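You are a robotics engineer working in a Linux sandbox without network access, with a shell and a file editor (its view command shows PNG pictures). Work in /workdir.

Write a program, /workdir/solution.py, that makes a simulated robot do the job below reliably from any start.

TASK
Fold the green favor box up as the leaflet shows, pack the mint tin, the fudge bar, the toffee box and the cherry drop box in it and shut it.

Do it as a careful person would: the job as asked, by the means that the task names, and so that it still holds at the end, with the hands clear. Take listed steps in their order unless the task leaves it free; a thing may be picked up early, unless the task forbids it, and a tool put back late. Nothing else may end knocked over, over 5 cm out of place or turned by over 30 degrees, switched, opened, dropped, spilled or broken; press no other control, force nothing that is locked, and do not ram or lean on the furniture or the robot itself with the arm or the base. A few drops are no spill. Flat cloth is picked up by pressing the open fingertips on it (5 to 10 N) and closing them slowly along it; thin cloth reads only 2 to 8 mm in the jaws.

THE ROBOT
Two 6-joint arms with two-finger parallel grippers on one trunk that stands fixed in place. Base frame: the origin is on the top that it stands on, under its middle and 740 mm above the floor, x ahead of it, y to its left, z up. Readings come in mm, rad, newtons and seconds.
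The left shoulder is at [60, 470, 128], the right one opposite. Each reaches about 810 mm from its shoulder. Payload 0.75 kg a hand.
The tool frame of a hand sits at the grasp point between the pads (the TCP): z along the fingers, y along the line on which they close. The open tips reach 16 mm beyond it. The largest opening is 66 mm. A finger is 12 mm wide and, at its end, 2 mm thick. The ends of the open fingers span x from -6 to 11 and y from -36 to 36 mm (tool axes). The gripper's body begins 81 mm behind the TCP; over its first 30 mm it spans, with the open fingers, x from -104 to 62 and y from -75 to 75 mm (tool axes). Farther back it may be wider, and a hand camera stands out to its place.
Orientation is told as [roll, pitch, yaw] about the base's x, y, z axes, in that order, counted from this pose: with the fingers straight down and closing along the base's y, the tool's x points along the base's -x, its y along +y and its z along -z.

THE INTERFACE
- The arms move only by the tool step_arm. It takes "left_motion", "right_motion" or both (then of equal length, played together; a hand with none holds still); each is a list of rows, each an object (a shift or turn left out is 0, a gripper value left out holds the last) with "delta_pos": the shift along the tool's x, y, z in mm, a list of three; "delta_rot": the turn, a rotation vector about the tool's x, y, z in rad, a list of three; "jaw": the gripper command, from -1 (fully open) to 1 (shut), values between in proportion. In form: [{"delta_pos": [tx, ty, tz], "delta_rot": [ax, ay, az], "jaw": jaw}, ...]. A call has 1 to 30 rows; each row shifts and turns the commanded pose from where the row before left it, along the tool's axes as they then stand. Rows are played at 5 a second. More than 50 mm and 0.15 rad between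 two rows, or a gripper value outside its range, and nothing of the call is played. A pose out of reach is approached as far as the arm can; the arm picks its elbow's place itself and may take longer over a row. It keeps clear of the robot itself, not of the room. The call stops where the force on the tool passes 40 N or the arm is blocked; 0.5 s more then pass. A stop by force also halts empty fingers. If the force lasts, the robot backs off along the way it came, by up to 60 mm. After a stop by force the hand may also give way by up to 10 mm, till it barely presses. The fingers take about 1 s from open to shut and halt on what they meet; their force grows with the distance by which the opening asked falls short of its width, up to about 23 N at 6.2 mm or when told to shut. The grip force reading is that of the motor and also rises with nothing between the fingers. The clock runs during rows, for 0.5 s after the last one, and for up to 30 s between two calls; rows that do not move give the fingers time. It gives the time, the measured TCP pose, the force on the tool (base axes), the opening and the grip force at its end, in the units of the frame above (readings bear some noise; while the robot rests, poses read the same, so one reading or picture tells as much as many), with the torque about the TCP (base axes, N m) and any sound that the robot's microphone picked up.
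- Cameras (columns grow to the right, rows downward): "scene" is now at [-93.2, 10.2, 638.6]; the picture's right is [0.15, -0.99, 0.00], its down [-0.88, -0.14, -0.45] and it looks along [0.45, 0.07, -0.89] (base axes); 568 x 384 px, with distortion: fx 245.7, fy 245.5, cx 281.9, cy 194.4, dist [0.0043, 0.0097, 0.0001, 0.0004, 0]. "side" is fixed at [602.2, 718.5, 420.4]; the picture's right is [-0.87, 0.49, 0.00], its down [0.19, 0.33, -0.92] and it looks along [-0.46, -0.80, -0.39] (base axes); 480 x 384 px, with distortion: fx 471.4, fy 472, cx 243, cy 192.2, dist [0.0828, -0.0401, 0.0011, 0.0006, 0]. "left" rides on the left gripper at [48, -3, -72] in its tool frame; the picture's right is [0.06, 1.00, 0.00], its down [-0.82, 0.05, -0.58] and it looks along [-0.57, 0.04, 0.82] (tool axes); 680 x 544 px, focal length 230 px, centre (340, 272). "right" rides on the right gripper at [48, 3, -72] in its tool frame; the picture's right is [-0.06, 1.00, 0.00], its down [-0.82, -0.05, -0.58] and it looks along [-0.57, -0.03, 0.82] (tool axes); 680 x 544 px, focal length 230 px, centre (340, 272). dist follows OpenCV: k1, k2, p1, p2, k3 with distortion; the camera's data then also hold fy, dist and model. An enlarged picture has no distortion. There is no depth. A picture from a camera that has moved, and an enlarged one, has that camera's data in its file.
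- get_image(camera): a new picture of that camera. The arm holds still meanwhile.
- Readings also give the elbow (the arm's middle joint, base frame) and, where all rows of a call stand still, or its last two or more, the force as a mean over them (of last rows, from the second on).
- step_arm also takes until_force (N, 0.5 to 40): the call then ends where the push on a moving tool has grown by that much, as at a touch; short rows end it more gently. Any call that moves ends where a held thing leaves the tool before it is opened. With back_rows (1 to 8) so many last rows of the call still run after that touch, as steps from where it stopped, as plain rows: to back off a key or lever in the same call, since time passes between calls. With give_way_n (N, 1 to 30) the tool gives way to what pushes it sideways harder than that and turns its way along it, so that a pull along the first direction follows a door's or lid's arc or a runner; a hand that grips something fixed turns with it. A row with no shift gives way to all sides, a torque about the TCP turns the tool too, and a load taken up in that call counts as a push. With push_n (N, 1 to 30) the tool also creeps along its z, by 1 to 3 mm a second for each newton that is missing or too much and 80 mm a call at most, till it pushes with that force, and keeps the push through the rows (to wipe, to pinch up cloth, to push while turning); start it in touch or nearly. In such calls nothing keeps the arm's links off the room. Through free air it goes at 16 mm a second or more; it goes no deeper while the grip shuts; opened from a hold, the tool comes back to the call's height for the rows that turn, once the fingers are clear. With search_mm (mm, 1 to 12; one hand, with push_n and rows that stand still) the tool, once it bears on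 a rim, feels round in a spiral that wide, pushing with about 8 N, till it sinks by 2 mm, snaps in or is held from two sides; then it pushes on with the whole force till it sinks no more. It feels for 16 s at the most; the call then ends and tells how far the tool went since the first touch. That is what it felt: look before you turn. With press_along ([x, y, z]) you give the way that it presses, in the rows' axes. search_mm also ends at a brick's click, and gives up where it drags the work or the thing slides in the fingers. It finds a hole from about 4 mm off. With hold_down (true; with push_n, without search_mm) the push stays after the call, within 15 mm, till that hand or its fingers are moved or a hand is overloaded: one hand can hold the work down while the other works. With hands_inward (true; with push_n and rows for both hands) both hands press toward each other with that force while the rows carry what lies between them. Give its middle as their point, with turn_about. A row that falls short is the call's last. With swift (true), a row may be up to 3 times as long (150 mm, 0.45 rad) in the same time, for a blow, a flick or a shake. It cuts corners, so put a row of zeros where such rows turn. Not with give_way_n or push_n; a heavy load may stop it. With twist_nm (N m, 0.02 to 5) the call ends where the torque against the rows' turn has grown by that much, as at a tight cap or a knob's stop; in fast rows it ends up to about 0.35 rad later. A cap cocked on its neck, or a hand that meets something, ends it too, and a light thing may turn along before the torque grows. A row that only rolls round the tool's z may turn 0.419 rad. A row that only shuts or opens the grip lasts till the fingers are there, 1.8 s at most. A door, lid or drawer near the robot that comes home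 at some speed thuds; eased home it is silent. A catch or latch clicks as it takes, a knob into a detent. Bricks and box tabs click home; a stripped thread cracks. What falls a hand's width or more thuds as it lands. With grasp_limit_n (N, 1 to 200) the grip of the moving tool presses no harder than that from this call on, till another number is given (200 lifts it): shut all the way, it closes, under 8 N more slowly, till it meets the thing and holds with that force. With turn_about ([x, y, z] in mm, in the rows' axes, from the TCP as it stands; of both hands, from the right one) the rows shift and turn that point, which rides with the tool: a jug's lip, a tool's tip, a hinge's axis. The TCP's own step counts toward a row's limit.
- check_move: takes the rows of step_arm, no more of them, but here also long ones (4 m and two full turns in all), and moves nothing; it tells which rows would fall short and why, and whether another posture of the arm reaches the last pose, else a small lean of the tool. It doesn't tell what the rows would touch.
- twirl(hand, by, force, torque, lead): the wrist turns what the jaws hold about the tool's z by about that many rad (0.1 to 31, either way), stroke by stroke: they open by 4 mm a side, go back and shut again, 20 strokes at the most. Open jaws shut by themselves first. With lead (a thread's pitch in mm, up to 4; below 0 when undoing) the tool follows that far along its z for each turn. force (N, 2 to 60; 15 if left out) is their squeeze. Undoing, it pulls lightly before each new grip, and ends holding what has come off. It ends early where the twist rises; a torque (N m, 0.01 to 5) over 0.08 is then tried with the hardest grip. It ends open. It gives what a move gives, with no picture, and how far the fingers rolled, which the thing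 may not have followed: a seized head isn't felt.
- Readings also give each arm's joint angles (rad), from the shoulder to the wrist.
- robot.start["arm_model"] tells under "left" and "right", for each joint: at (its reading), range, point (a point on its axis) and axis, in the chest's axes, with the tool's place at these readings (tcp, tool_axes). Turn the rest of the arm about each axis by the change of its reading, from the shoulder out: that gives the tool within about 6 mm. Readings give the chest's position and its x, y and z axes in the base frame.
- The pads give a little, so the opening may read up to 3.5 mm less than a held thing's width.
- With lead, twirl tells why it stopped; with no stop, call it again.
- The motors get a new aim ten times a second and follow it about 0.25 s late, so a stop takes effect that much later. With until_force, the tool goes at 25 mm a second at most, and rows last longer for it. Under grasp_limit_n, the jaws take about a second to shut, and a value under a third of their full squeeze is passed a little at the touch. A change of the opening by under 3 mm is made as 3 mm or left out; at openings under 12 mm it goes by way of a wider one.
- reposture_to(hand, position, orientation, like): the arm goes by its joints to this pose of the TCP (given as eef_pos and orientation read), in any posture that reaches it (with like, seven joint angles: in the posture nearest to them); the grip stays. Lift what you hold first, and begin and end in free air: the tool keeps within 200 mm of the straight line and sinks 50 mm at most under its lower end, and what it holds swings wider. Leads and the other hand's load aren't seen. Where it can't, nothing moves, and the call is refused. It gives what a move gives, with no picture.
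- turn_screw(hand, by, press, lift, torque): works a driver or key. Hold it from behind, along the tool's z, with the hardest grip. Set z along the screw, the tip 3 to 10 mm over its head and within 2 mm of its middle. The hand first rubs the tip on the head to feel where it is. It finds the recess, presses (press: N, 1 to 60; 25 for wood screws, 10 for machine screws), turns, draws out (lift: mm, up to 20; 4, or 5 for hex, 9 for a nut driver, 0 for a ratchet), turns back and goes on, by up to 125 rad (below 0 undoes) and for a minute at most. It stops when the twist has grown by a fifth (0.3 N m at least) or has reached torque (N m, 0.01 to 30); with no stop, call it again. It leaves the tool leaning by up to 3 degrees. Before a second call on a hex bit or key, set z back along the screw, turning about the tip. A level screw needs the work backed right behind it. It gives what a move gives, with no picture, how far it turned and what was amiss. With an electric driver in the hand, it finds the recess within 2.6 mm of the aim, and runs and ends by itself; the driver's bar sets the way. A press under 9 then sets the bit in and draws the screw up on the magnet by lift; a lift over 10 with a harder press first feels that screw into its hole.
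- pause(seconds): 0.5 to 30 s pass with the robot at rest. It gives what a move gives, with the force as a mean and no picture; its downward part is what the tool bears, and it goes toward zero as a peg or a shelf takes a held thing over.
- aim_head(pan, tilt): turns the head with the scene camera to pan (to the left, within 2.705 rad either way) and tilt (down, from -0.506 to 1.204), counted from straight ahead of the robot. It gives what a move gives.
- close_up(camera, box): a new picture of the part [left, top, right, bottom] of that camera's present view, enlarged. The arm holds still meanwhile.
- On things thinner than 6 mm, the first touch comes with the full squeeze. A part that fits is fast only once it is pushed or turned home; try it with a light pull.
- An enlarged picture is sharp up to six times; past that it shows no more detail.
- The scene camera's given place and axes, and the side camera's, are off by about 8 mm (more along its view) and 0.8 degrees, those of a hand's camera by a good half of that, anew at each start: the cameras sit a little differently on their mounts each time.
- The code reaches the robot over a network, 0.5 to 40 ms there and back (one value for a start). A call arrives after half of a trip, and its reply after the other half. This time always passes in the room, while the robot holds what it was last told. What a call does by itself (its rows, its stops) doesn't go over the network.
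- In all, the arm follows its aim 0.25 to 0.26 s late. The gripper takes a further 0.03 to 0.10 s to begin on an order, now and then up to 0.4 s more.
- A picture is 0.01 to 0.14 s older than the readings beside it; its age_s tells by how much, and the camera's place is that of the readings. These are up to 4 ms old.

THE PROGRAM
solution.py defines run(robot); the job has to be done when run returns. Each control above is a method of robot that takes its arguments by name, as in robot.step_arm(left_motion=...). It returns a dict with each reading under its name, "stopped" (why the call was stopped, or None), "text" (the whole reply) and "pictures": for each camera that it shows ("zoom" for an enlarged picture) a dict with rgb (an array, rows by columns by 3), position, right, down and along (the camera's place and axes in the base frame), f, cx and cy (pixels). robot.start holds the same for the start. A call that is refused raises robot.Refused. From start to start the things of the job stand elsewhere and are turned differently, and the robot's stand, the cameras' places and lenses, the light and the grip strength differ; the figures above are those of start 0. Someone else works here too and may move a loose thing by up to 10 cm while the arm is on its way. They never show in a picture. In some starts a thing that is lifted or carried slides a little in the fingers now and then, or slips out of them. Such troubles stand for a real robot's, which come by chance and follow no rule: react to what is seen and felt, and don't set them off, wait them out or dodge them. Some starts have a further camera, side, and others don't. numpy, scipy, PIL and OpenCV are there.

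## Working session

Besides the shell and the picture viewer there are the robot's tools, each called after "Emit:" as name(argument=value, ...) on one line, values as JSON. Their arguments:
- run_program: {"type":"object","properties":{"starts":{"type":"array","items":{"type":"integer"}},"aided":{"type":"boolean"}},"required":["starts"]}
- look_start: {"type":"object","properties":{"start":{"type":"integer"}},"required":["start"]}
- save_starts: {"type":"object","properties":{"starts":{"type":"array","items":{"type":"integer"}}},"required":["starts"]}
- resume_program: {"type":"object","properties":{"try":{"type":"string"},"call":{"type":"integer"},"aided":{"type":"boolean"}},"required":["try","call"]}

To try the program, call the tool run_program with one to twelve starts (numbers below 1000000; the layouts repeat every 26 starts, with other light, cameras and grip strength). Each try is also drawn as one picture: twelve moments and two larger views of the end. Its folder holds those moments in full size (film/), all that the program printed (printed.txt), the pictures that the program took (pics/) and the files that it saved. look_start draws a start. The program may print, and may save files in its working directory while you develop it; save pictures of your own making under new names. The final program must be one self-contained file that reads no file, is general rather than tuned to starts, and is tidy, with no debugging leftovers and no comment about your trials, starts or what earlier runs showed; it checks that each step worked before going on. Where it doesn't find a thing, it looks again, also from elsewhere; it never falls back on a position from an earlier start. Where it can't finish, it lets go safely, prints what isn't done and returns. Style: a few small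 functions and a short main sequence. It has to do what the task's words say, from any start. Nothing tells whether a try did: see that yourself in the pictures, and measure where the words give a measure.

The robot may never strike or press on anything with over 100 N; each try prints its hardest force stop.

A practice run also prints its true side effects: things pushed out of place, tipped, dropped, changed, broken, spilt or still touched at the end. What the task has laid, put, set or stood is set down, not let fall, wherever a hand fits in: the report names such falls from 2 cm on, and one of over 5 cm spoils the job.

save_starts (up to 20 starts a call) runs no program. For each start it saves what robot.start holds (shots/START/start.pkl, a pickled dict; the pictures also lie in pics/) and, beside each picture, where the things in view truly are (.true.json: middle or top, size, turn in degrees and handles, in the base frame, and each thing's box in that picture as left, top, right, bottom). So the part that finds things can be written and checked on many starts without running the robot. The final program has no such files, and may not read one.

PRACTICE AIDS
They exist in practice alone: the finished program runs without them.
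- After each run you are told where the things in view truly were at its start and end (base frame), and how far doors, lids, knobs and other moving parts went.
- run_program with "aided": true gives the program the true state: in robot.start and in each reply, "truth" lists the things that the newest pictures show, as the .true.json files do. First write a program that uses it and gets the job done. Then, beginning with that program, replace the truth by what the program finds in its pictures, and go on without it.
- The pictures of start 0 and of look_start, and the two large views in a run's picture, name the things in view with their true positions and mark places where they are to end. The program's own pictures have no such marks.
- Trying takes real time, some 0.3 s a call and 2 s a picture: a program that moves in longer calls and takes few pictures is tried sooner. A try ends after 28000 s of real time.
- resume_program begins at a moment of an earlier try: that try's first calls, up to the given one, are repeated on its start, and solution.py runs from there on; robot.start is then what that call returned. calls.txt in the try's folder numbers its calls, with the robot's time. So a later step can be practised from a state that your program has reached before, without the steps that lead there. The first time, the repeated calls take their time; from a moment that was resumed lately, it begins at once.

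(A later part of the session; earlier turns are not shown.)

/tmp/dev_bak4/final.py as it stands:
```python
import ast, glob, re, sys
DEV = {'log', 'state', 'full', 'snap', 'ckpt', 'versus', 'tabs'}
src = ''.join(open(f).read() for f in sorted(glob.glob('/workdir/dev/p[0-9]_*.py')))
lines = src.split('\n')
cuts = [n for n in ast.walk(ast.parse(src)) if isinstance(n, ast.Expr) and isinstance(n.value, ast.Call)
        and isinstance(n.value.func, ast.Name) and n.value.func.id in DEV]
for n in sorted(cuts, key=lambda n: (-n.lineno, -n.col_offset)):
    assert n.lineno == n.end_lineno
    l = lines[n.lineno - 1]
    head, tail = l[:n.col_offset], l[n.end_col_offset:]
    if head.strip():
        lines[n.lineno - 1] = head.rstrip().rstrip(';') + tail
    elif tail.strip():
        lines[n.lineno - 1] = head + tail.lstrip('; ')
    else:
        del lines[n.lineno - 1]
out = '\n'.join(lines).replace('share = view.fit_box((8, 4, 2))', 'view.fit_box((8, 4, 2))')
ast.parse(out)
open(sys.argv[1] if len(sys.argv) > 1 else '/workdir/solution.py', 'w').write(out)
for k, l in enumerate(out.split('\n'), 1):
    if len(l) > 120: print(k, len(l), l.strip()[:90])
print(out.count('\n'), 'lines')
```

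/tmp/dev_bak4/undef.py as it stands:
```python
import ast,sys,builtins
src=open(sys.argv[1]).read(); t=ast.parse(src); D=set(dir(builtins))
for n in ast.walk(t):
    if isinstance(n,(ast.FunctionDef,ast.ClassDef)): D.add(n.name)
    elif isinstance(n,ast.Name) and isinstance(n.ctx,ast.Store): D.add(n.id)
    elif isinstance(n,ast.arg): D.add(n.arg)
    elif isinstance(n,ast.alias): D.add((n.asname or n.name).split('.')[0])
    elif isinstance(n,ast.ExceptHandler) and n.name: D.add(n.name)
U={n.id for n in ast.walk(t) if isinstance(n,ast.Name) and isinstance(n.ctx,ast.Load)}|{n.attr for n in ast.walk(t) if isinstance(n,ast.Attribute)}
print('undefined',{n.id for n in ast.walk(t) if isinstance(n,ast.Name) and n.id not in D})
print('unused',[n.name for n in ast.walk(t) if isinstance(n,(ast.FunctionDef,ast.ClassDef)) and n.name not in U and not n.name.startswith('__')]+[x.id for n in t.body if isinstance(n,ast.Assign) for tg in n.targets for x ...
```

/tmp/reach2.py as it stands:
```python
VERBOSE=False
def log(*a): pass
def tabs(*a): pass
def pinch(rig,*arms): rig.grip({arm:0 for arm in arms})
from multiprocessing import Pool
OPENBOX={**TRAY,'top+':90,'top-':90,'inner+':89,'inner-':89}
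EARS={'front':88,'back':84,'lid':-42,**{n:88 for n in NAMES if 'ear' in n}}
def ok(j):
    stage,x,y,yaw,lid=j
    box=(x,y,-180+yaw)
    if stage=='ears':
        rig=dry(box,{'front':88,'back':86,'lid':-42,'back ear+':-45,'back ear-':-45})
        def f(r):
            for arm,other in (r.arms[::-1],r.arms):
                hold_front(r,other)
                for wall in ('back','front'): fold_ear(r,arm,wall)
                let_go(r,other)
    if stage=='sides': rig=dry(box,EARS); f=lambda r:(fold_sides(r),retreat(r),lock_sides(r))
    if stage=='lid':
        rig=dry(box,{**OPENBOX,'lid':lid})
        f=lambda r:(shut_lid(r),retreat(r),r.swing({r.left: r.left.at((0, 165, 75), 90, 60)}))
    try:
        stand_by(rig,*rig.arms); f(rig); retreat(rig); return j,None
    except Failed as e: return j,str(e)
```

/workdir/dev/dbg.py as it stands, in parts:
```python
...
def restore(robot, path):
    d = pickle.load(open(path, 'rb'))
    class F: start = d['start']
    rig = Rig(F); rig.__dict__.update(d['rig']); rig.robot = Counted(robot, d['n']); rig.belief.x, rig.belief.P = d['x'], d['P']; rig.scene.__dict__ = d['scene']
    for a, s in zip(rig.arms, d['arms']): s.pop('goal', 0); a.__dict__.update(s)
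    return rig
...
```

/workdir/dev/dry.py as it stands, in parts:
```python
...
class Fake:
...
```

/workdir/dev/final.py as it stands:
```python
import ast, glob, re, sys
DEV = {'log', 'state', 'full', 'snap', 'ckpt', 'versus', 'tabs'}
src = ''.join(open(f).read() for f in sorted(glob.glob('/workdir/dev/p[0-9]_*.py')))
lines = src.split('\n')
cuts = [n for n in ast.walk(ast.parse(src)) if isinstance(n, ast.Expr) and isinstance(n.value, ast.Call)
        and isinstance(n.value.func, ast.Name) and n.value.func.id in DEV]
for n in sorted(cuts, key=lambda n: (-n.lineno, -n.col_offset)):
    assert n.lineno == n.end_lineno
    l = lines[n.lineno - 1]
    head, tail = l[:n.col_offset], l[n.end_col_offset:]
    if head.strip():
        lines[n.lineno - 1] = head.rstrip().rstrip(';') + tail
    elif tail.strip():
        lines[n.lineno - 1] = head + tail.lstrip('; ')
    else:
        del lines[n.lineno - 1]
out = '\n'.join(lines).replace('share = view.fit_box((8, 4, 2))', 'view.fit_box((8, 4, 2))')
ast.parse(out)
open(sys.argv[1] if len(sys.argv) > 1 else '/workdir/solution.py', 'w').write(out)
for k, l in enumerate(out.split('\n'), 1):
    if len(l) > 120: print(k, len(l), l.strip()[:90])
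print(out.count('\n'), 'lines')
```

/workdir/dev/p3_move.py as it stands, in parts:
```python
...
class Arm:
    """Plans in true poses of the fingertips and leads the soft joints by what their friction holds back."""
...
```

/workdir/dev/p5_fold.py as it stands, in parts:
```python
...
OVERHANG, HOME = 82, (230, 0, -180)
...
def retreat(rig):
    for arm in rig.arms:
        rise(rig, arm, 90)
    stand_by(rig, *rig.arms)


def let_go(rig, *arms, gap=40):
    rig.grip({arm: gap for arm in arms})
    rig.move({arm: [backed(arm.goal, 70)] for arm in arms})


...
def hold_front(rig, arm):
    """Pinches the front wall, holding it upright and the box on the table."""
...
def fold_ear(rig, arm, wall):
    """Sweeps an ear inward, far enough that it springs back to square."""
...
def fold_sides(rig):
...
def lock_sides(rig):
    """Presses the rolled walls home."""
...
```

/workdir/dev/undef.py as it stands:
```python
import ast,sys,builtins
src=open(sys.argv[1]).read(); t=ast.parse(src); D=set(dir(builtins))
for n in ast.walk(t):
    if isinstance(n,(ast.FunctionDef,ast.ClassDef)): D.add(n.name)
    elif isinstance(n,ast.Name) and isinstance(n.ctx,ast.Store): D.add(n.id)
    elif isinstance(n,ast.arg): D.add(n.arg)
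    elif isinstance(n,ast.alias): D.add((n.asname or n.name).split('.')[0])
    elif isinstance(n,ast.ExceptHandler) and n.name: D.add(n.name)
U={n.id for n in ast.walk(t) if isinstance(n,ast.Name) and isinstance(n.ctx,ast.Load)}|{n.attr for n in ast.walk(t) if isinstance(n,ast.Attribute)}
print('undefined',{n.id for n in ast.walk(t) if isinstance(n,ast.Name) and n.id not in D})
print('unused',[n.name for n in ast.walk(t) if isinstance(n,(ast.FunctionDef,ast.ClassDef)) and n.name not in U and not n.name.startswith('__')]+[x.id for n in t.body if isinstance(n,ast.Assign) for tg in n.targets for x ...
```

```bash
cd /workdir; cat > /tmp/r4.py <<'E'
def load(path):
    d=pickle.load(open(path,'rb')); f=Fake(d['start']); rig=restore(f,path); f.rig=rig; return rig
def margins(j):
    stage,path=j
    try: rig=load(path)
    except Exception as e: return stage,path,None,str(e)
    seen=[]; orig=Arm.row
    def row(self,q,push):
        seen.append(np.degrees(np.minimum(q-self.chain.range[:,0],self.chain.range[:,1]-q))); return orig(self,q,push)
    Arm.row=row
    def ears(r):
        for arm,other in (r.arms[::-1],r.arms):
            hold_front(r,other); r.belief.x[r.belief.index['box'][:2]]=HOME[:2]
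            for wall in ('back','front'): fold_ear(r,arm,wall)
            let_go(r,other)
    b=rig.belief['box'][[0,1,5]].copy(); why=''
    try:
        {'square':raise_front,'front':turn_round,'turned':raise_back,'back':ears,'ears':lambda r:(fold_sides(r),retreat(r),lock_sides(r)),'cherry':shut_lid}[stage](rig)
    except Failed as e: why=str(e)
    Arm.row=orig
    return stage,np.round(b).astype(int),np.round(np.min(seen,0)).astype(int),why
jobs=[(t,p) for t in ('square','front','turned','back','ears','cherry') for p in sorted(glob.glob(f'/workdir/runs/0[6-9]*/ck_{t}.pkl'))]
with Pool(2) as p: res=p.map(margins,jobs)
for t in ('square','front','turned','back','ears','cherry'):
    r=[x for x in res if x[0]==t and x[2] is not None]
    B=np.array([x[1] for x in r]); M=np.array([x[2] for x in r])
    print(t,len(r),'box',B.min(0),B.max(0),'min margin',M.min(0),'median',np.median(M,0),[x[3] for x in r if x[3]])
E
cat /tmp/reach2.py /tmp/r4.py | timeout 570 python3 dev/dry.py
```

```text
square 29 box [227  -6  -2] [327   1   1] min margin [ 99  12  50 110  38  53] median [108.  18.  58. 115.  42.  59.] []
front 28 box [261  -9  -4] [324   2   0] min margin [100  21  44 169  33  24] median [104.5  24.   50.  172.   38.   30.5] []
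turned 28 box [ 260   -3 -180] [ 323    8 -179] min margin [99  6 40 55 35 25] median [103.5  11.   42.   62.   38.   30. ] []
back 24 box [ 261   -3 -182] [ 324    3 -179] min margin [100  49  43  93  49   7] median [101.   51.   43.   97.   51.   11.5] []
ears 24 box [ 228   -2 -182] [ 237    5 -179] min margin [95 44 19 63 48  7] median [97.  45.  21.  70.  50.  12.5] []
cherry 24 box [ 226   -4 -184] [ 266   15 -177] min margin [75 19 33 11 12 50] median [77.  27.  43.  15.5 17.5 52. ] []
```

```bash
cd /workdir; python3 dev/final.py; python3 dev/undef.py solution.py; cp solution.py /tmp/final_v7.py; diff /tmp/final_v6.py solution.py; python3 -c "
import random; random.seed(5)
for lay in ([5,5,19,13,0,17,3,11,6,22,9],[1,2,4,7,8,10,12,14,15,16,18,20],[21,23,24,25,5,19,0,13,9,14,16,20]):
    print([26*random.randrange(100,38000)+l for l in lay])"
```

```text
1674 lines
undefined set()
unused ['run']
925c925,926
<     """Folds the front wall up with a finger from under its overhang, and past upright so that it stays."""
---
>     """Folds the front wall up with a finger from under its overhang, and past upright so that it stays.
>     The farther off the edge is, the more the hand has to come from the side to reach."""
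926a928
>     bearing, lean = (np.interp(rig.edge, (365, 425), ends) for ends in ((52, 66), (50, 58)))
930c932
<         return right.at((x, 35, z), 52, 50 - 0.2 * max(0, angle - 90))
---
>         return right.at((x, 35, z), bearing, lean - 0.2 * max(0, angle - 90))
[437845, 613501, 905755, 52013, 795990, 426963, 90951, 269865, 195500, 636112, 801849]
[422735, 651380, 929114, 176339, 980546, 427450, 24946, 371892, 698063, 478832, 312850, 666192]
[274555, 125187, 239068, 760577, 218483, 227935, 5616, 11661, 359485, 369760, 285210, 286280]
```

Emit:
run_program(starts=[456123,437845,613501,905755,52013,795990,426963,90951,269865,195500,636112,801849])

```text
start 456123: the program ran to its end; ended at 795 s after 513 calls; force stops 0; side effects: none; picture: runs/091_start456123/film.png
truly, at the start (base frame, mm): green favor box middle [274.0, 98.0, 2.0], turned 115.0 degrees; mint tin middle [182.0, -308.0, 9.0], turned 54.0 degrees; green favor box inside top [271.0, 96.0, 3.0], turned 115.0 degrees; fudge bar middle [301.0, -346.0, 9.0], turned -158.0 degrees; toffee box middle [295.0, 372.0, 9.0], turned -5.0 degrees; cherry drop box middle [77.0, 316.0, 9.0], turned 61.0 degrees; green favor box left inner wall middle [351.0, -64.0, 2.0], turned to 0.0 degrees (shut 90.0, open 0.0); green favor box left wall top middle [338.0, -37.0, 2.0], turned to 0.0 degrees (shut 90.0, open 0.0); green favor box left outer wall middle [326.0, -10.0, 2.0], turned to -0.0 degrees (shut 90.0, open 0.0); green favor box left back ear middle [251.0, -38.0, 2.0], turned to 0.0 degrees (shut 90.0, open 0.0); green favor box left front ear middle [394.0, 30.0, 2.0], turned to -0.0 degrees (shut 90.0, open 0.0); green favor box left lid wing middle [173.0, -62.0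, 2.0], turned to 0.0 degrees (shut 90.0, open 0.0); green favor box back wall middle [201.0, 64.0, 2.0], turned to -0.0 degrees (shut 90.0, open 0.0); green favor box right front ear middle [297.0, 235.0, 2.0], turned to -0.0 degrees (shut 90.0, open 0.0); green favor box front wall middle [347.0, 133.0, 2.0], turned to 0.0 degrees (shut 90.0, open 0.0); green favor box right outer wall middle [223.0, 207.0, 2.0], turned to -0.0 degrees (shut 90.0, open 0.0)
truly, at the end (base frame, mm): green favor box middle [243.0, 3.0, 2.0], turned -93.0 degrees; mint tin middle [272.0, -43.0, 12.0], turned 87.0 degrees; green favor box inside top [247.0, 3.0, 3.0], turned -93.0 degrees; fudge bar middle [280.0, 38.0, 12.0], turned -93.0 degrees; toffee box middle [236.0, 45.0, 12.0], turned -92.0 degrees; cherry drop box middle [228.0, -35.0, 12.0], turned 88.0 degrees; green favor box left wall top middle [248.0, 93.0, 55.0], turned to 89.5 degrees (shut 90.0, open 0.0); green favor box right wall top middle [238.0, -87.0, 54.0], turned to 91.5 degrees (shut 90.0, open 0.0); green favor box left outer wall middle [248.0, 96.0, 28.0], turned to 89.5 degrees (shut 90.0, open 0.0); green favor box left back ear middle [278.0, 91.0, 26.0], turned to 89.5 degrees (shut 90.0, open 0.0); green favor box left inner wall middle [248.0, 89.0, 29.0], turned to 89.8 degrees (shut 90.0, open 0.0); green favor box left lid wing middle [247.0, 85.0, 34.0], turned to 88.7 degrees (shut 90.0, open 0.0); green favor box right back ear middle [268.0, -89.0, 26.0], turned to 89.5 degrees (shut 90.0, open 0.0); green favor box right outer wall middle [238.0, -90.0, 28.0], turned to 89.5 degrees (shut 90.0, open 0.0); green favor box left front ear middle [217.0, 95.0, 27.0], turned to 89.5 degrees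 (shut 90.0, open 0.0); green favor box right lid wing middle [238.0, -79.0, 34.0], turned to 88.7 degrees (shut 90.0, open 0.0)
truly, parts that move: green favor box left inner wall turns from 90 (shut) to 0 (open) degrees: 0 at the start, 0 to 108.5 on the way, 89.8 at the end; green favor box left wall top turns from 90 (shut) to 0 (open) degrees: 0 at the start, 0 to 99.2 on the way, 89.5 at the end; green favor box left outer wall turns from 90 (shut) to 0 (open) degrees: -0 at the start, -0 to 90.5 on the way, 89.5 at the end; green favor box left back ear turns from 90 (shut) to 0 (open) degrees: 0 at the start, -40.8 to 150.8 on the way, 89.5 at the end; green favor box left front ear turns from 90 (shut) to 0 (open) degrees: -0 at the start, -65.4 to 151.6 on the way, 89.5 at the end; green favor box left lid wing turns from 90 (shut) to 0 (open) degrees: 0 at the start, 0 to 111.1 on the way, 88.7 at the end; green favor box back wall turns from 90 (shut) to 0 (open) degrees: -0 at the start, -0 to 159.7 on the way, 91.3 at the end; green favor box right front ear turns from 90 (shut) to 0 (open) degrees: -0 at the start, -65.4 to 156 on the way, 89.5 at the end
Trouble: the mint tin is not where it was
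Trouble: the cherry drop box had to be drawn clear first
The box is folded, packed and shut.

start 437845: the program ran to its end; ended at 767 s after 497 calls; force stops 0; side effects: none; picture: runs/091_start437845/film.png
truly, at the start (base frame, mm): green favor box middle [274.0, 98.0, 2.0], turned 115.0 degrees; mint tin middle [182.0, -308.0, 9.0], turned 54.0 degrees; green favor box inside top [271.0, 96.0, 3.0], turned 115.0 degrees; fudge bar middle [301.0, -346.0, 9.0], turned -158.0 degrees; toffee box middle [295.0, 372.0, 9.0], turned -5.0 degrees; cherry drop box middle [77.0, 316.0, 9.0], turned 61.0 degrees; green favor box left inner wall middle [351.0, -64.0, 2.0], turned to 0.0 degrees (shut 90.0, open 0.0); green favor box left wall top middle [338.0, -37.0, 2.0], turned to 0.0 degrees (shut 90.0, open 0.0); green favor box left outer wall middle [326.0, -10.0, 2.0], turned to -0.0 degrees (shut 90.0, open 0.0); green favor box left back ear middle [251.0, -38.0, 2.0], turned to 0.0 degrees (shut 90.0, open 0.0); green favor box left front ear middle [394.0, 30.0, 2.0], turned to -0.0 degrees (shut 90.0, open 0.0); green favor box left lid wing middle [173.0, -62.0, 2.0], turned to 0.0 degrees (shut 90.0, open 0.0); green favor box right front ear middle [297.0, 235.0, 2.0], turned to -0.0 degrees (shut 90.0, open 0.0); green favor box back wall middle [201.0, 64.0, 2.0], turned to -0.0 degrees (shut 90.0, open 0.0); green favor box right outer wall middle [223.0, 207.0, 2.0], turned to -0.0 degrees (shut 90.0, open 0.0); green favor box right wall top middle [210.0, 234.0, 2.0], turned to 0.0 degrees (shut 90.0, open 0.0)
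truly, at the end (base frame, mm): green favor box middle [239.0, 1.0, 2.0], turned -95.0 degrees; mint tin middle [267.0, -46.0, 12.0], turned 85.0 degrees; green favor box inside top [243.0, 0.0, 3.0], turned -95.0 degrees; fudge bar middle [276.0, 35.0, 12.0], turned -95.0 degrees; toffee box middle [233.0, 43.0, 12.0], turned -95.0 degrees; cherry drop box middle [224.0, -37.0, 12.0], turned 85.0 degrees; green favor box left wall top middle [246.0, 91.0, 55.0], turned to 89.9 degrees (shut 90.0, open 0.0); green favor box right wall top middle [232.0, -89.0, 55.0], turned to 90.6 degrees (shut 90.0, open 0.0); green favor box left outer wall middle [246.0, 94.0, 28.0], turned to 89.5 degrees (shut 90.0, open 0.0); green favor box right back ear middle [261.0, -92.0, 26.0], turned to 89.5 degrees (shut 90.0, open 0.0); green favor box left back ear middle [276.0, 88.0, 26.0], turned to 89.5 degrees (shut 90.0, open 0.0); green favor box right outer wall middle [231.0, -93.0, 28.0], turned to 89.5 degrees (shut 90.0, open 0.0); green favor box left inner wall middle [246.0, 87.0, 29.0], turned to 89.3 degrees (shut 90.0, open 0.0); green favor box left lid wing middle [245.0, 83.0, 33.0], turned to 88.8 degrees (shut 90.0, open 0.0); green favor box left front ear middle [215.0, 93.0, 27.0], turned to 89.5 degrees (shut 90.0, open 0.0); green favor box right inner wall middle [232.0, -85.0, 28.0], turned to 88.6 degrees (shut 90.0, open 0.0)
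truly, parts that move: green favor box left inner wall turns from 90 (shut) to 0 (open) degrees: 0 at the start, 0 to 100.6 on the way, 89.3 at the end; green favor box left wall top turns from 90 (shut) to 0 (open) degrees: 0 at the start, 0 to 99.1 on the way, 89.9 at the end; green favor box left outer wall turns from 90 (shut) to 0 (open) degrees: -0 at the start, -0 to 90.5 on the way, 89.5 at the end; green favor box left back ear turns from 90 (shut) to 0 (open) degrees: 0 at the start, -41.3 to 151.6 on the way, 89.5 at the end; green favor box left front ear turns from 90 (shut) to 0 (open) degrees: -0 at the start, -29.5 to 152.7 on the way, 89.5 at the end; green favor box left lid wing turns from 90 (shut) to 0 (open) degrees: 0 at the start, 0 to 111.8 on the way, 88.8 at the end; green favor box right front ear turns from 90 (shut) to 0 (open) degrees: -0 at the start, -29.5 to 152.1 on the way, 89.5 at the end; green favor box back wall turns from 90 (shut) to 0 (open) degrees: -0 at the start, -0 to 159.3 on the way, 91.3 at the end
Trouble: the cherry drop box had to be drawn clear first
The box is folded, packed and shut.

start 613501: the program ran to its end; ended at 752 s after 498 calls; force stops 0; side effects: none; picture: runs/091_start613501/film.png
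truly, at the start (base frame, mm): green favor box middle [274.0, 98.0, 2.0], turned 115.0 degrees; mint tin middle [182.0, -308.0, 9.0], turned 54.0 degrees; green favor box inside top [271.0, 96.0, 3.0], turned 115.0 degrees; fudge bar middle [301.0, -346.0, 9.0], turned -158.0 degrees; toffee box middle [295.0, 372.0, 9.0], turned -5.0 degrees; cherry drop box middle [77.0, 316.0, 9.0], turned 61.0 degrees; green favor box left back ear middle [251.0, -38.0, 2.0], turned to 0.0 degrees (shut 90.0, open 0.0); green favor box left outer wall middle [326.0, -10.0, 2.0], turned to -0.0 degrees (shut 90.0, open 0.0); green favor box left wall top middle [338.0, -37.0, 2.0], turned to 0.0 degrees (shut 90.0, open 0.0); green favor box left inner wall middle [351.0, -64.0, 2.0], turned to 0.0 degrees (shut 90.0, open 0.0); green favor box left lid wing middle [172.0, -62.0, 2.0], turned to 0.0 degrees (shut 90.0, open 0.0); green favor box left front ear middle [394.0, 29.0, 2.0], turned to -0.0 degrees (shut 90.0, open 0.0); green favor box back wall middle [201.0, 64.0, 2.0], turned to -0.0 degrees (shut 90.0, open 0.0); green favor box right front ear middle [297.0, 234.0, 2.0], turned to -0.0 degrees (shut 90.0, open 0.0); green favor box front wall middle [347.0, 132.0, 2.0], turned to 0.0 degrees (shut 90.0, open 0.0); green favor box right outer wall middle [223.0, 207.0, 2.0], turned to -0.0 degrees (shut 90.0, open 0.0)
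truly, at the end (base frame, mm): green favor box middle [242.0, 1.0, 2.0], turned -92.0 degrees; mint tin middle [272.0, -44.0, 12.0], turned 88.0 degrees; green favor box inside top [246.0, 1.0, 3.0], turned -92.0 degrees; fudge bar middle [278.0, 34.0, 12.0], turned -93.0 degrees; toffee box middle [235.0, 44.0, 12.0], turned -93.0 degrees; cherry drop box middle [229.0, -34.0, 12.0], turned 88.0 degrees; green favor box left wall top middle [245.0, 91.0, 55.0], turned to 90.4 degrees (shut 90.0, open 0.0); green favor box right wall top middle [238.0, -89.0, 55.0], turned to 90.2 degrees (shut 90.0, open 0.0); green favor box left outer wall middle [246.0, 94.0, 28.0], turned to 89.5 degrees (shut 90.0, open 0.0); green favor box left back ear middle [275.0, 90.0, 26.0], turned to 89.5 degrees (shut 90.0, open 0.0); green favor box right back ear middle [268.0, -90.0, 26.0], turned to 89.5 degrees (shut 90.0, open 0.0); green favor box right outer wall middle [238.0, -92.0, 28.0], turned to 89.5 degrees (shut 90.0, open 0.0); green favor box left lid wing middle [245.0, 83.0, 34.0], turned to 88.7 degrees (shut 90.0, open 0.0); green favor box left inner wall middle [245.0, 87.0, 28.0], turned to 88.8 degrees (shut 90.0, open 0.0); green favor box right lid wing middle [238.0, -81.0, 34.0], turned to 88.7 degrees (shut 90.0, open 0.0); green favor box right inner wall middle [238.0, -85.0, 29.0], turned to 89.0 degrees (shut 90.0, open 0.0)
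truly, parts that move: green favor box left back ear turns from 90 (shut) to 0 (open) degrees: 0 at the start, -40.1 to 150.7 on the way, 89.5 at the end; green favor box left outer wall turns from 90 (shut) to 0 (open) degrees: -0 at the start, -0 to 90.5 on the way, 89.5 at the end; green favor box left wall top turns from 90 (shut) to 0 (open) degrees: 0 at the start, 0 to 99 on the way, 90.4 at the end; green favor box left inner wall turns from 90 (shut) to 0 (open) degrees: 0 at the start, 0 to 108.9 on the way, 88.8 at the end; green favor box left lid wing turns from 90 (shut) to 0 (open) degrees: 0 at the start, 0 to 111.7 on the way, 88.7 at the end; green favor box left front ear turns from 90 (shut) to 0 (open) degrees: -0 at the start, -33.6 to 157.1 on the way, 89.5 at the end; green favor box back wall turns from 90 (shut) to 0 (open) degrees: -0 at the start, -0 to 159.2 on the way, 91.4 at the end; green favor box right front ear turns from 90 (shut) to 0 (open) degrees: -0 at the start, -33.6 to 151.5 on the way, 89.5 at the end
Trouble: the cherry drop box had to be drawn clear first
The box is folded, packed and shut.

start 905755: the program ran to its end; ended at 756 s after 486 calls; force stops 0; side effects: none; picture: runs/091_start905755/film.png
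truly, at the start (base frame, mm): green favor box middle [246.0, 55.0, 2.0], turned 97.0 degrees; mint tin middle [312.0, -305.0, 9.0], turned 10.0 degrees; green favor box inside top [242.0, 54.0, 3.0], turned 97.0 degrees; fudge bar middle [221.0, -240.0, 9.0], turned -165.0 degrees; toffee box middle [316.0, 339.0, 9.0], turned 43.0 degrees; cherry drop box middle [86.0, 256.0, 9.0], turned -15.0 degrees; green favor box left front ear middle [339.0, -48.0, 2.0], turned to -0.0 degrees (shut 90.0, open 0.0); green favor box left outer wall middle [261.0, -64.0, 2.0], turned to -0.0 degrees (shut 90.0, open 0.0); green favor box left wall top middle [265.0, -94.0, 2.0], turned to 0.0 degrees (shut 90.0, open 0.0); green favor box left inner wall middle [268.0, -123.0, 2.0], turned to 0.0 degrees (shut 90.0, open 0.0); green favor box right front ear middle [311.0, 177.0, 2.0], turned to -0.0 degrees (shut 90.0, open 0.0); green favor box front wall middle [326.0, 65.0, 2.0], turned to 0.0 degrees (shut 90.0, open 0.0); green favor box right inner wall middle [224.0, 232.0, 2.0], turned to 0.0 degrees (shut 90.0, open 0.0); green favor box right wall top middle [227.0, 203.0, 2.0], turned to 0.0 degrees (shut 90.0, open 0.0); green favor box right outer wall middle [231.0, 174.0, 2.0], turned to -0.0 degrees (shut 90.0, open 0.0); green favor box left back ear middle [182.0, -68.0, 2.0], turned to 0.0 degrees (shut 90.0, open 0.0)
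truly, at the end (base frame, mm): green favor box middle [235.0, -2.0, 2.0], turned -94.0 degrees; mint tin middle [264.0, -48.0, 12.0], turned 86.0 degrees; green favor box inside top [239.0, -2.0, 3.0], turned -94.0 degrees; fudge bar middle [272.0, 34.0, 12.0], turned -94.0 degrees; toffee box middle [229.0, 41.0, 12.0], turned 87.0 degrees; cherry drop box middle [221.0, -39.0, 12.0], turned -93.0 degrees; green favor box left wall top middle [241.0, 88.0, 55.0], turned to 89.2 degrees (shut 90.0, open 0.0); green favor box right wall top middle [229.0, -92.0, 55.0], turned to 89.8 degrees (shut 90.0, open 0.0); green favor box left outer wall middle [241.0, 91.0, 28.0], turned to 89.5 degrees (shut 90.0, open 0.0); green favor box right back ear middle [259.0, -94.0, 26.0], turned to 89.5 degrees (shut 90.0, open 0.0); green favor box left back ear middle [271.0, 86.0, 26.0], turned to 89.5 degrees (shut 90.0, open 0.0); green favor box right outer wall middle [229.0, -96.0, 28.0], turned to 89.5 degrees (shut 90.0, open 0.0); green favor box left inner wall middle [241.0, 84.0, 29.0], turned to 90.1 degrees (shut 90.0, open 0.0); green favor box left lid wing middle [241.0, 80.0, 33.0], turned to 88.8 degrees (shut 90.0, open 0.0); green favor box left front ear middle [210.0, 90.0, 27.0], turned to 89.5 degrees (shut 90.0, open 0.0); green favor box right inner wall middle [229.0, -88.0, 29.0], turned to 89.5 degrees (shut 90.0, open 0.0)
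truly, parts that move: green favor box left front ear turns from 90 (shut) to 0 (open) degrees: -0 at the start, -36.4 to 157.5 on the way, 89.5 at the end; green favor box left outer wall turns from 90 (shut) to 0 (open) degrees: -0 at the start, -0.1 to 90.4 on the way, 89.5 at the end; green favor box left wall top turns from 90 (shut) to 0 (open) degrees: 0 at the start, 0 to 99.2 on the way, 89.2 at the end; green favor box left inner wall turns from 90 (shut) to 0 (open) degrees: 0 at the start, 0 to 109.8 on the way, 90.1 at the end; green favor box right front ear turns from 90 (shut) to 0 (open) degrees: -0 at the start, -36.4 to 153.5 on the way, 89.5 at the end; green favor box front wall turns from 90 (shut) to 0 (open) degrees: 0 at the start, 0 to 148.8 on the way, 89.1 at the end; green favor box right inner wall turns from 90 (shut) to 0 (open) degrees: 0 at the start, 0 to 109.3 on the way, 89.5 at the end; green favor box right wall top turns from 90 (shut) to 0 (open) degrees: 0 at the start, 0 to 99.1 on the way, 89.8 at the end
The box is folded, packed and shut.

start 52013: the program ran to its end; ended at 829 s after 545 calls; force stops 0; side effects: none; picture: runs/091_start52013/film.png
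truly, at the start (base frame, mm): green favor box middle [226.0, -41.0, 2.0], turned 56.0 degrees; mint tin middle [203.0, -439.0, 9.0], turned -61.0 degrees; green favor box inside top [223.0, -39.0, 3.0], turned 56.0 degrees; fudge bar middle [126.0, -285.0, 9.0], turned 114.0 degrees; toffee box middle [197.0, 299.0, 9.0], turned -112.0 degrees; cherry drop box middle [301.0, 239.0, 9.0], turned -131.0 degrees; green favor box right front ear middle [356.0, 8.0, 2.0], turned to -0.0 degrees (shut 90.0, open 0.0); green favor box right wall top middle [311.0, 83.0, 2.0], turned to 0.0 degrees (shut 90.0, open 0.0); green favor box right outer wall middle [294.0, 58.0, 2.0], turned to -0.0 degrees (shut 90.0, open 0.0); green favor box right inner wall middle [327.0, 107.0, 2.0], turned to 0.0 degrees (shut 90.0, open 0.0); green favor box right back ear middle [225.0, 98.0, 2.0], turned to 0.0 degrees (shut 90.0, open 0.0); green favor box front wall middle [293.0, -86.0, 2.0], turned to 0.0 degrees (shut 90.0, open 0.0); green favor box back wall middle [160.0, 5.0, 2.0], turned to -0.0 degrees (shut 90.0, open 0.0); green favor box left front ear middle [228.0, -179.0, 2.0], turned to -0.0 degrees (shut 90.0, open 0.0); green favor box right lid wing middle [151.0, 133.0, 2.0], turned to 0.0 degrees (shut 90.0, open 0.0); green favor box lid middle [95.0, 49.0, 2.0], turned to -0.0 degrees (shut 90.0, open 0.0)
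truly, at the end (base frame, mm): green favor box middle [237.0, -2.0, 2.0], turned -92.0 degrees; mint tin middle [267.0, -48.0, 12.0], turned -92.0 degrees; green favor box inside top [241.0, -2.0, 3.0], turned -92.0 degrees; fudge bar middle [273.0, 35.0, 12.0], turned 87.0 degrees; toffee box middle [230.0, 41.0, 12.0], turned -92.0 degrees; cherry drop box middle [224.0, -40.0, 12.0], turned -91.0 degrees; green favor box left wall top middle [240.0, 89.0, 55.0], turned to 90.7 degrees (shut 90.0, open 0.0); green favor box right wall top middle [233.0, -92.0, 55.0], turned to 90.8 degrees (shut 90.0, open 0.0); green favor box left outer wall middle [240.0, 92.0, 28.0], turned to 89.5 degrees (shut 90.0, open 0.0); green favor box left back ear middle [270.0, 87.0, 26.0], turned to 89.5 degrees (shut 90.0, open 0.0); green favor box right back ear middle [263.0, -93.0, 26.0], turned to 89.5 degrees (shut 90.0, open 0.0); green favor box right outer wall middle [233.0, -95.0, 28.0], turned to 89.5 degrees (shut 90.0, open 0.0); green favor box left inner wall middle [240.0, 85.0, 28.0], turned to 88.5 degrees (shut 90.0, open 0.0); green favor box left lid wing middle [240.0, 81.0, 33.0], turned to 88.8 degrees (shut 90.0, open 0.0); green favor box right inner wall middle [233.0, -88.0, 28.0], turned to 88.5 degrees (shut 90.0, open 0.0); green favor box right lid wing middle [233.0, -84.0, 33.0], turned to 88.8 degrees (shut 90.0, open 0.0)
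truly, parts that move: green favor box right front ear turns from 90 (shut) to 0 (open) degrees: -0 at the start, -41.6 to 156.8 on the way, 89.5 at the end; green favor box right wall top turns from 90 (shut) to 0 (open) degrees: 0 at the start, 0 to 98.7 on the way, 90.8 at the end; green favor box right outer wall turns from 90 (shut) to 0 (open) degrees: -0 at the start, -0 to 90.5 on the way, 89.5 at the end; green favor box right inner wall turns from 90 (shut) to 0 (open) degrees: 0 at the start, 0 to 109 on the way, 88.5 at the end; green favor box right back ear turns from 90 (shut) to 0 (open) degrees: 0 at the start, -71.1 to 151.5 on the way, 89.5 at the end; green favor box front wall turns from 90 (shut) to 0 (open) degrees: 0 at the start, 0 to 150.1 on the way, 89.1 at the end; green favor box back wall turns from 90 (shut) to 0 (open) degrees: -0 at the start, -0 to 158.6 on the way, 91.4 at the end; green favor box left front ear turns from 90 (shut) to 0 (open) degrees: -0 at the start, -41.6 to 152.5 on the way, 89.5 at the end
Trouble: the toffee box is not where it was
Trouble: the mint tin had to be drawn clear first
The box is folded, packed and shut.

start 795990: the program ran to its end; ended at 791 s after 519 calls; force stops 0; side effects: none; picture: runs/091_start795990/film.png
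truly, at the start (base frame, mm): green favor box middle [226.0, 27.0, 2.0], turned 99.0 degrees; mint tin middle [181.0, -317.0, 9.0], turned -153.0 degrees; green favor box inside top [222.0, 26.0, 3.0], turned 99.0 degrees; fudge bar middle [175.0, -209.0, 9.0], turned -44.0 degrees; toffee box middle [221.0, 351.0, 9.0], turned 131.0 degrees; cherry drop box middle [89.0, 242.0, 9.0], turned -93.0 degrees; green favor box right front ear middle [286.0, 151.0, 2.0], turned to -0.0 degrees (shut 90.0, open 0.0); green favor box left front ear middle [322.0, -73.0, 2.0], turned to -0.0 degrees (shut 90.0, open 0.0); green favor box left wall top middle [250.0, -121.0, 2.0], turned to 0.0 degrees (shut 90.0, open 0.0); green favor box left outer wall middle [245.0, -92.0, 2.0], turned to -0.0 degrees (shut 90.0, open 0.0); green favor box left inner wall middle [254.0, -150.0, 2.0], turned to 0.0 degrees (shut 90.0, open 0.0); green favor box front wall middle [305.0, 40.0, 2.0], turned to 0.0 degrees (shut 90.0, open 0.0); green favor box right outer wall middle [207.0, 145.0, 2.0], turned to -0.0 degrees (shut 90.0, open 0.0); green favor box right wall top middle [202.0, 175.0, 2.0], turned to 0.0 degrees (shut 90.0, open 0.0); green favor box right inner wall middle [197.0, 204.0, 2.0], turned to 0.0 degrees (shut 90.0, open 0.0); green favor box left back ear middle [166.0, -98.0, 2.0], turned to 0.0 degrees (shut 90.0, open 0.0)
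truly, at the end (base frame, mm): green favor box middle [242.0, 1.0, 2.0], turned -94.0 degrees; mint tin middle [271.0, -45.0, 12.0], turned -94.0 degrees; green favor box inside top [246.0, 1.0, 3.0], turned -94.0 degrees; fudge bar middle [279.0, 36.0, 12.0], turned -94.0 degrees; toffee box middle [236.0, 44.0, 12.0], turned 87.0 degrees; cherry drop box middle [228.0, -35.0, 12.0], turned -93.0 degrees; green favor box left wall top middle [248.0, 91.0, 55.0], turned to 90.8 degrees (shut 90.0, open 0.0); green favor box right wall top middle [236.0, -89.0, 55.0], turned to 89.8 degrees (shut 90.0, open 0.0); green favor box left outer wall middle [248.0, 95.0, 28.0], turned to 89.5 degrees (shut 90.0, open 0.0); green favor box left back ear middle [278.0, 89.0, 26.0], turned to 89.5 degrees (shut 90.0, open 0.0); green favor box right back ear middle [266.0, -91.0, 26.0], turned to 89.5 degrees (shut 90.0, open 0.0); green favor box left inner wall middle [248.0, 87.0, 28.0], turned to 88.4 degrees (shut 90.0, open 0.0); green favor box left lid wing middle [247.0, 83.0, 33.0], turned to 88.7 degrees (shut 90.0, open 0.0); green favor box right outer wall middle [236.0, -92.0, 28.0], turned to 89.5 degrees (shut 90.0, open 0.0); green favor box left front ear middle [217.0, 93.0, 27.0], turned to 89.5 degrees (shut 90.0, open 0.0); green favor box right inner wall middle [236.0, -85.0, 29.0], turned to 89.5 degrees (shut 90.0, open 0.0)
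truly, parts that move: green favor box right front ear turns from 90 (shut) to 0 (open) degrees: -0 at the start, -30.3 to 151.7 on the way, 89.5 at the end; green favor box left front ear turns from 90 (shut) to 0 (open) degrees: -0 at the start, -30.3 to 154.1 on the way, 89.5 at the end; green favor box left wall top turns from 90 (shut) to 0 (open) degrees: 0 at the start, 0 to 99.2 on the way, 90.8 at the end; green favor box left outer wall turns from 90 (shut) to 0 (open) degrees: -0 at the start, -0.1 to 90.5 on the way, 89.5 at the end; green favor box left inner wall turns from 90 (shut) to 0 (open) degrees: 0 at the start, 0 to 100.9 on the way, 88.4 at the end; green favor box front wall turns from 90 (shut) to 0 (open) degrees: 0 at the start, 0 to 147.4 on the way, 89.1 at the end; green favor box right outer wall turns from 90 (shut) to 0 (open) degrees: -0 at the start, -0 to 90.5 on the way, 89.5 at the end; green favor box right wall top turns from 90 (shut) to 0 (open) degrees: 0 at the start, 0 to 99.4 on the way, 89.8 at the end
The box is folded, packed and shut.

start 426963: the program ran to its end; ended at 796 s after 519 calls; force stops 0; side effects: none; picture: runs/091_start426963/film.png
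truly, at the start (base frame, mm): green favor box middle [273.0, -3.0, 2.0], turned 61.0 degrees; mint tin middle [213.0, -304.0, 9.0], turned -89.0 degrees; green favor box inside top [270.0, -1.0, 3.0], turned 61.0 degrees; fudge bar middle [79.0, -283.0, 9.0], turned -53.0 degrees; toffee box middle [243.0, 235.0, 9.0], turned -169.0 degrees; cherry drop box middle [35.0, 307.0, 9.0], turned -125.0 degrees; green favor box right inner wall middle [361.0, 153.0, 2.0], turned to 0.0 degrees (shut 90.0, open 0.0); green favor box left front ear middle [286.0, -141.0, 2.0], turned to -0.0 degrees (shut 90.0, open 0.0); green favor box right wall top middle [346.0, 127.0, 2.0], turned to 0.0 degrees (shut 90.0, open 0.0); green favor box right outer wall middle [332.0, 101.0, 2.0], turned to -0.0 degrees (shut 90.0, open 0.0); green favor box front wall middle [343.0, -43.0, 2.0], turned to 0.0 degrees (shut 90.0, open 0.0); green favor box left outer wall middle [214.0, -108.0, 2.0], turned to -0.0 degrees (shut 90.0, open 0.0); green favor box right front ear middle [398.0, 57.0, 2.0], turned to -0.0 degrees (shut 90.0, open 0.0); green favor box left wall top middle [200.0, -134.0, 2.0], turned to 0.0 degrees (shut 90.0, open 0.0); green favor box right back ear middle [260.0, 134.0, 2.0], turned to 0.0 degrees (shut 90.0, open 0.0); green favor box left inner wall middle [185.0, -159.0, 2.0], turned to 0.0 degrees (shut 90.0, open 0.0)
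truly, at the end (base frame, mm): green favor box middle [238.0, -4.0, 2.0], turned -93.0 degrees; mint tin middle [268.0, -49.0, 12.0], turned -93.0 degrees; green favor box inside top [242.0, -4.0, 3.0], turned -93.0 degrees; fudge bar middle [275.0, 32.0, 12.0], turned -93.0 degrees; toffee box middle [231.0, 40.0, 12.0], turned -93.0 degrees; cherry drop box middle [224.0, -35.0, 12.0], turned -93.0 degrees; green favor box right wall top middle [233.0, -94.0, 55.0], turned to 91.0 degrees (shut 90.0, open 0.0); green favor box left wall top middle [243.0, 86.0, 55.0], turned to 90.2 degrees (shut 90.0, open 0.0); green favor box right back ear middle [263.0, -96.0, 26.0], turned to 89.5 degrees (shut 90.0, open 0.0); green favor box right outer wall middle [233.0, -97.0, 28.0], turned to 89.5 degrees (shut 90.0, open 0.0); green favor box left outer wall middle [243.0, 89.0, 28.0], turned to 89.5 degrees (shut 90.0, open 0.0); green favor box right inner wall middle [233.0, -90.0, 28.0], turned to 88.2 degrees (shut 90.0, open 0.0); green favor box right lid wing middle [234.0, -86.0, 33.0], turned to 88.8 degrees (shut 90.0, open 0.0); green favor box left back ear middle [273.0, 84.0, 26.0], turned to 89.5 degrees (shut 90.0, open 0.0); green favor box left inner wall middle [243.0, 82.0, 29.0], turned to 89.0 degrees (shut 90.0, open 0.0); green favor box left lid wing middle [242.0, 78.0, 33.0], turned to 88.8 degrees (shut 90.0, open 0.0)
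truly, parts that move: green favor box right inner wall turns from 90 (shut) to 0 (open) degrees: 0 at the start, 0 to 109.8 on the way, 88.2 at the end; green favor box left front ear turns from 90 (shut) to 0 (open) degrees: -0 at the start, -29.7 to 152.5 on the way, 89.5 at the end; green favor box right wall top turns from 90 (shut) to 0 (open) degrees: 0 at the start, 0 to 99.2 on the way, 91 at the end; green favor box right outer wall turns from 90 (shut) to 0 (open) degrees: -0 at the start, -0 to 90.5 on the way, 89.5 at the end; green favor box front wall turns from 90 (shut) to 0 (open) degrees: 0 at the start, 0 to 147.3 on the way, 89 at the end; green favor box left outer wall turns from 90 (shut) to 0 (open) degrees: -0 at the start, -0 to 90.5 on the way, 89.5 at the end; green favor box right front ear turns from 90 (shut) to 0 (open) degrees: -0 at the start, -29.7 to 153.9 on the way, 89.5 at the end; green favor box left wall top turns from 90 (shut) to 0 (open) degrees: 0 at the start, 0 to 99.3 on the way, 90.2 at the end
Trouble: the cherry drop box had to be drawn clear first
The box is folded, packed and shut.

start 90951: the program ran to its end; ended at 806 s after 531 calls; force stops 0; side effects: none; picture: runs/091_start90951/film.png
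truly, at the start (base frame, mm): green favor box middle [242.0, -32.0, 2.0], turned 100.0 degrees; mint tin middle [195.0, -305.0, 9.0], turned -110.0 degrees; green favor box inside top [238.0, -33.0, 3.0], turned 100.0 degrees; fudge bar middle [255.0, -413.0, 9.0], turned 9.0 degrees; toffee box middle [164.0, 260.0, 9.0], turned -3.0 degrees; cherry drop box middle [268.0, 266.0, 9.0], turned 169.0 degrees; green favor box right front ear middle [300.0, 94.0, 2.0], turned to -0.0 degrees (shut 90.0, open 0.0); green favor box right outer wall middle [221.0, 86.0, 2.0], turned to -0.0 degrees (shut 90.0, open 0.0); green favor box right wall top middle [216.0, 116.0, 2.0], turned to 0.0 degrees (shut 90.0, open 0.0); green favor box front wall middle [321.0, -18.0, 2.0], turned to 0.0 degrees (shut 90.0, open 0.0); green favor box right inner wall middle [211.0, 145.0, 2.0], turned to 0.0 degrees (shut 90.0, open 0.0); green favor box left inner wall middle [273.0, -208.0, 2.0], turned to 0.0 degrees (shut 90.0, open 0.0); green favor box left wall top middle [268.0, -179.0, 2.0], turned to 0.0 degrees (shut 90.0, open 0.0); green favor box left outer wall middle [262.0, -150.0, 2.0], turned to -0.0 degrees (shut 90.0, open 0.0); green favor box right back ear middle [144.0, 66.0, 2.0], turned to 0.0 degrees (shut 90.0, open 0.0); green favor box left front ear middle [339.0, -130.0, 2.0], turned to -0.0 degrees (shut 90.0, open 0.0)
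truly, at the end (base frame, mm): green favor box middle [240.0, 3.0, 2.0], turned -93.0 degrees; mint tin middle [270.0, -43.0, 12.0], turned -93.0 degrees; green favor box inside top [244.0, 3.0, 3.0], turned -93.0 degrees; fudge bar middle [277.0, 40.0, 12.0], turned 87.0 degrees; toffee box middle [233.0, 46.0, 12.0], turned -92.0 degrees; cherry drop box middle [226.0, -34.0, 12.0], turned -92.0 degrees; green favor box left wall top middle [244.0, 93.0, 55.0], turned to 88.8 degrees (shut 90.0, open 0.0); green favor box right wall top middle [236.0, -87.0, 55.0], turned to 90.2 degrees (shut 90.0, open 0.0); green favor box left outer wall middle [245.0, 97.0, 28.0], turned to 89.5 degrees (shut 90.0, open 0.0); green favor box left back ear middle [274.0, 92.0, 26.0], turned to 89.5 degrees (shut 90.0, open 0.0); green favor box left inner wall middle [244.0, 90.0, 29.0], turned to 90.5 degrees (shut 90.0, open 0.0); green favor box left lid wing middle [244.0, 86.0, 33.0], turned to 88.8 degrees (shut 90.0, open 0.0); green favor box right back ear middle [266.0, -88.0, 26.0], turned to 89.5 degrees (shut 90.0, open 0.0); green favor box left front ear middle [214.0, 95.0, 27.0], turned to 89.5 degrees (shut 90.0, open 0.0); green favor box right outer wall middle [236.0, -90.0, 28.0], turned to 89.5 degrees (shut 90.0, open 0.0); green favor box right inner wall middle [236.0, -83.0, 29.0], turned to 89.1 degrees (shut 90.0, open 0.0)
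truly, parts that move: green favor box right front ear turns from 90 (shut) to 0 (open) degrees: -0 at the start, -36.9 to 153.5 on the way, 89.5 at the end; green favor box right outer wall turns from 90 (shut) to 0 (open) degrees: -0 at the start, -0 to 90.5 on the way, 89.5 at the end; green favor box right wall top turns from 90 (shut) to 0 (open) degrees: 0 at the start, 0 to 98.5 on the way, 90.2 at the end; green favor box front wall turns from 90 (shut) to 0 (open) degrees: 0 at the start, 0 to 148.9 on the way, 89.1 at the end; green favor box right inner wall turns from 90 (shut) to 0 (open) degrees: 0 at the start, 0 to 108.6 on the way, 89.1 at the end; green favor box left inner wall turns from 90 (shut) to 0 (open) degrees: 0 at the start, 0 to 109.9 on the way, 90.5 at the end; green favor box left wall top turns from 90 (shut) to 0 (open) degrees: 0 at the start, 0 to 99.1 on the way, 88.8 at the end; green favor box left outer wall turns from 90 (shut) to 0 (open) degrees: -0 at the start, -0 to 90.5 on the way, 89.5 at the end
Trouble: the cherry drop box is not where it was
The box is folded, packed and shut.

start 269865: the program ran to its end; ended at 787 s after 517 calls; force stops 0; side effects: none; picture: runs/091_start269865/film.png
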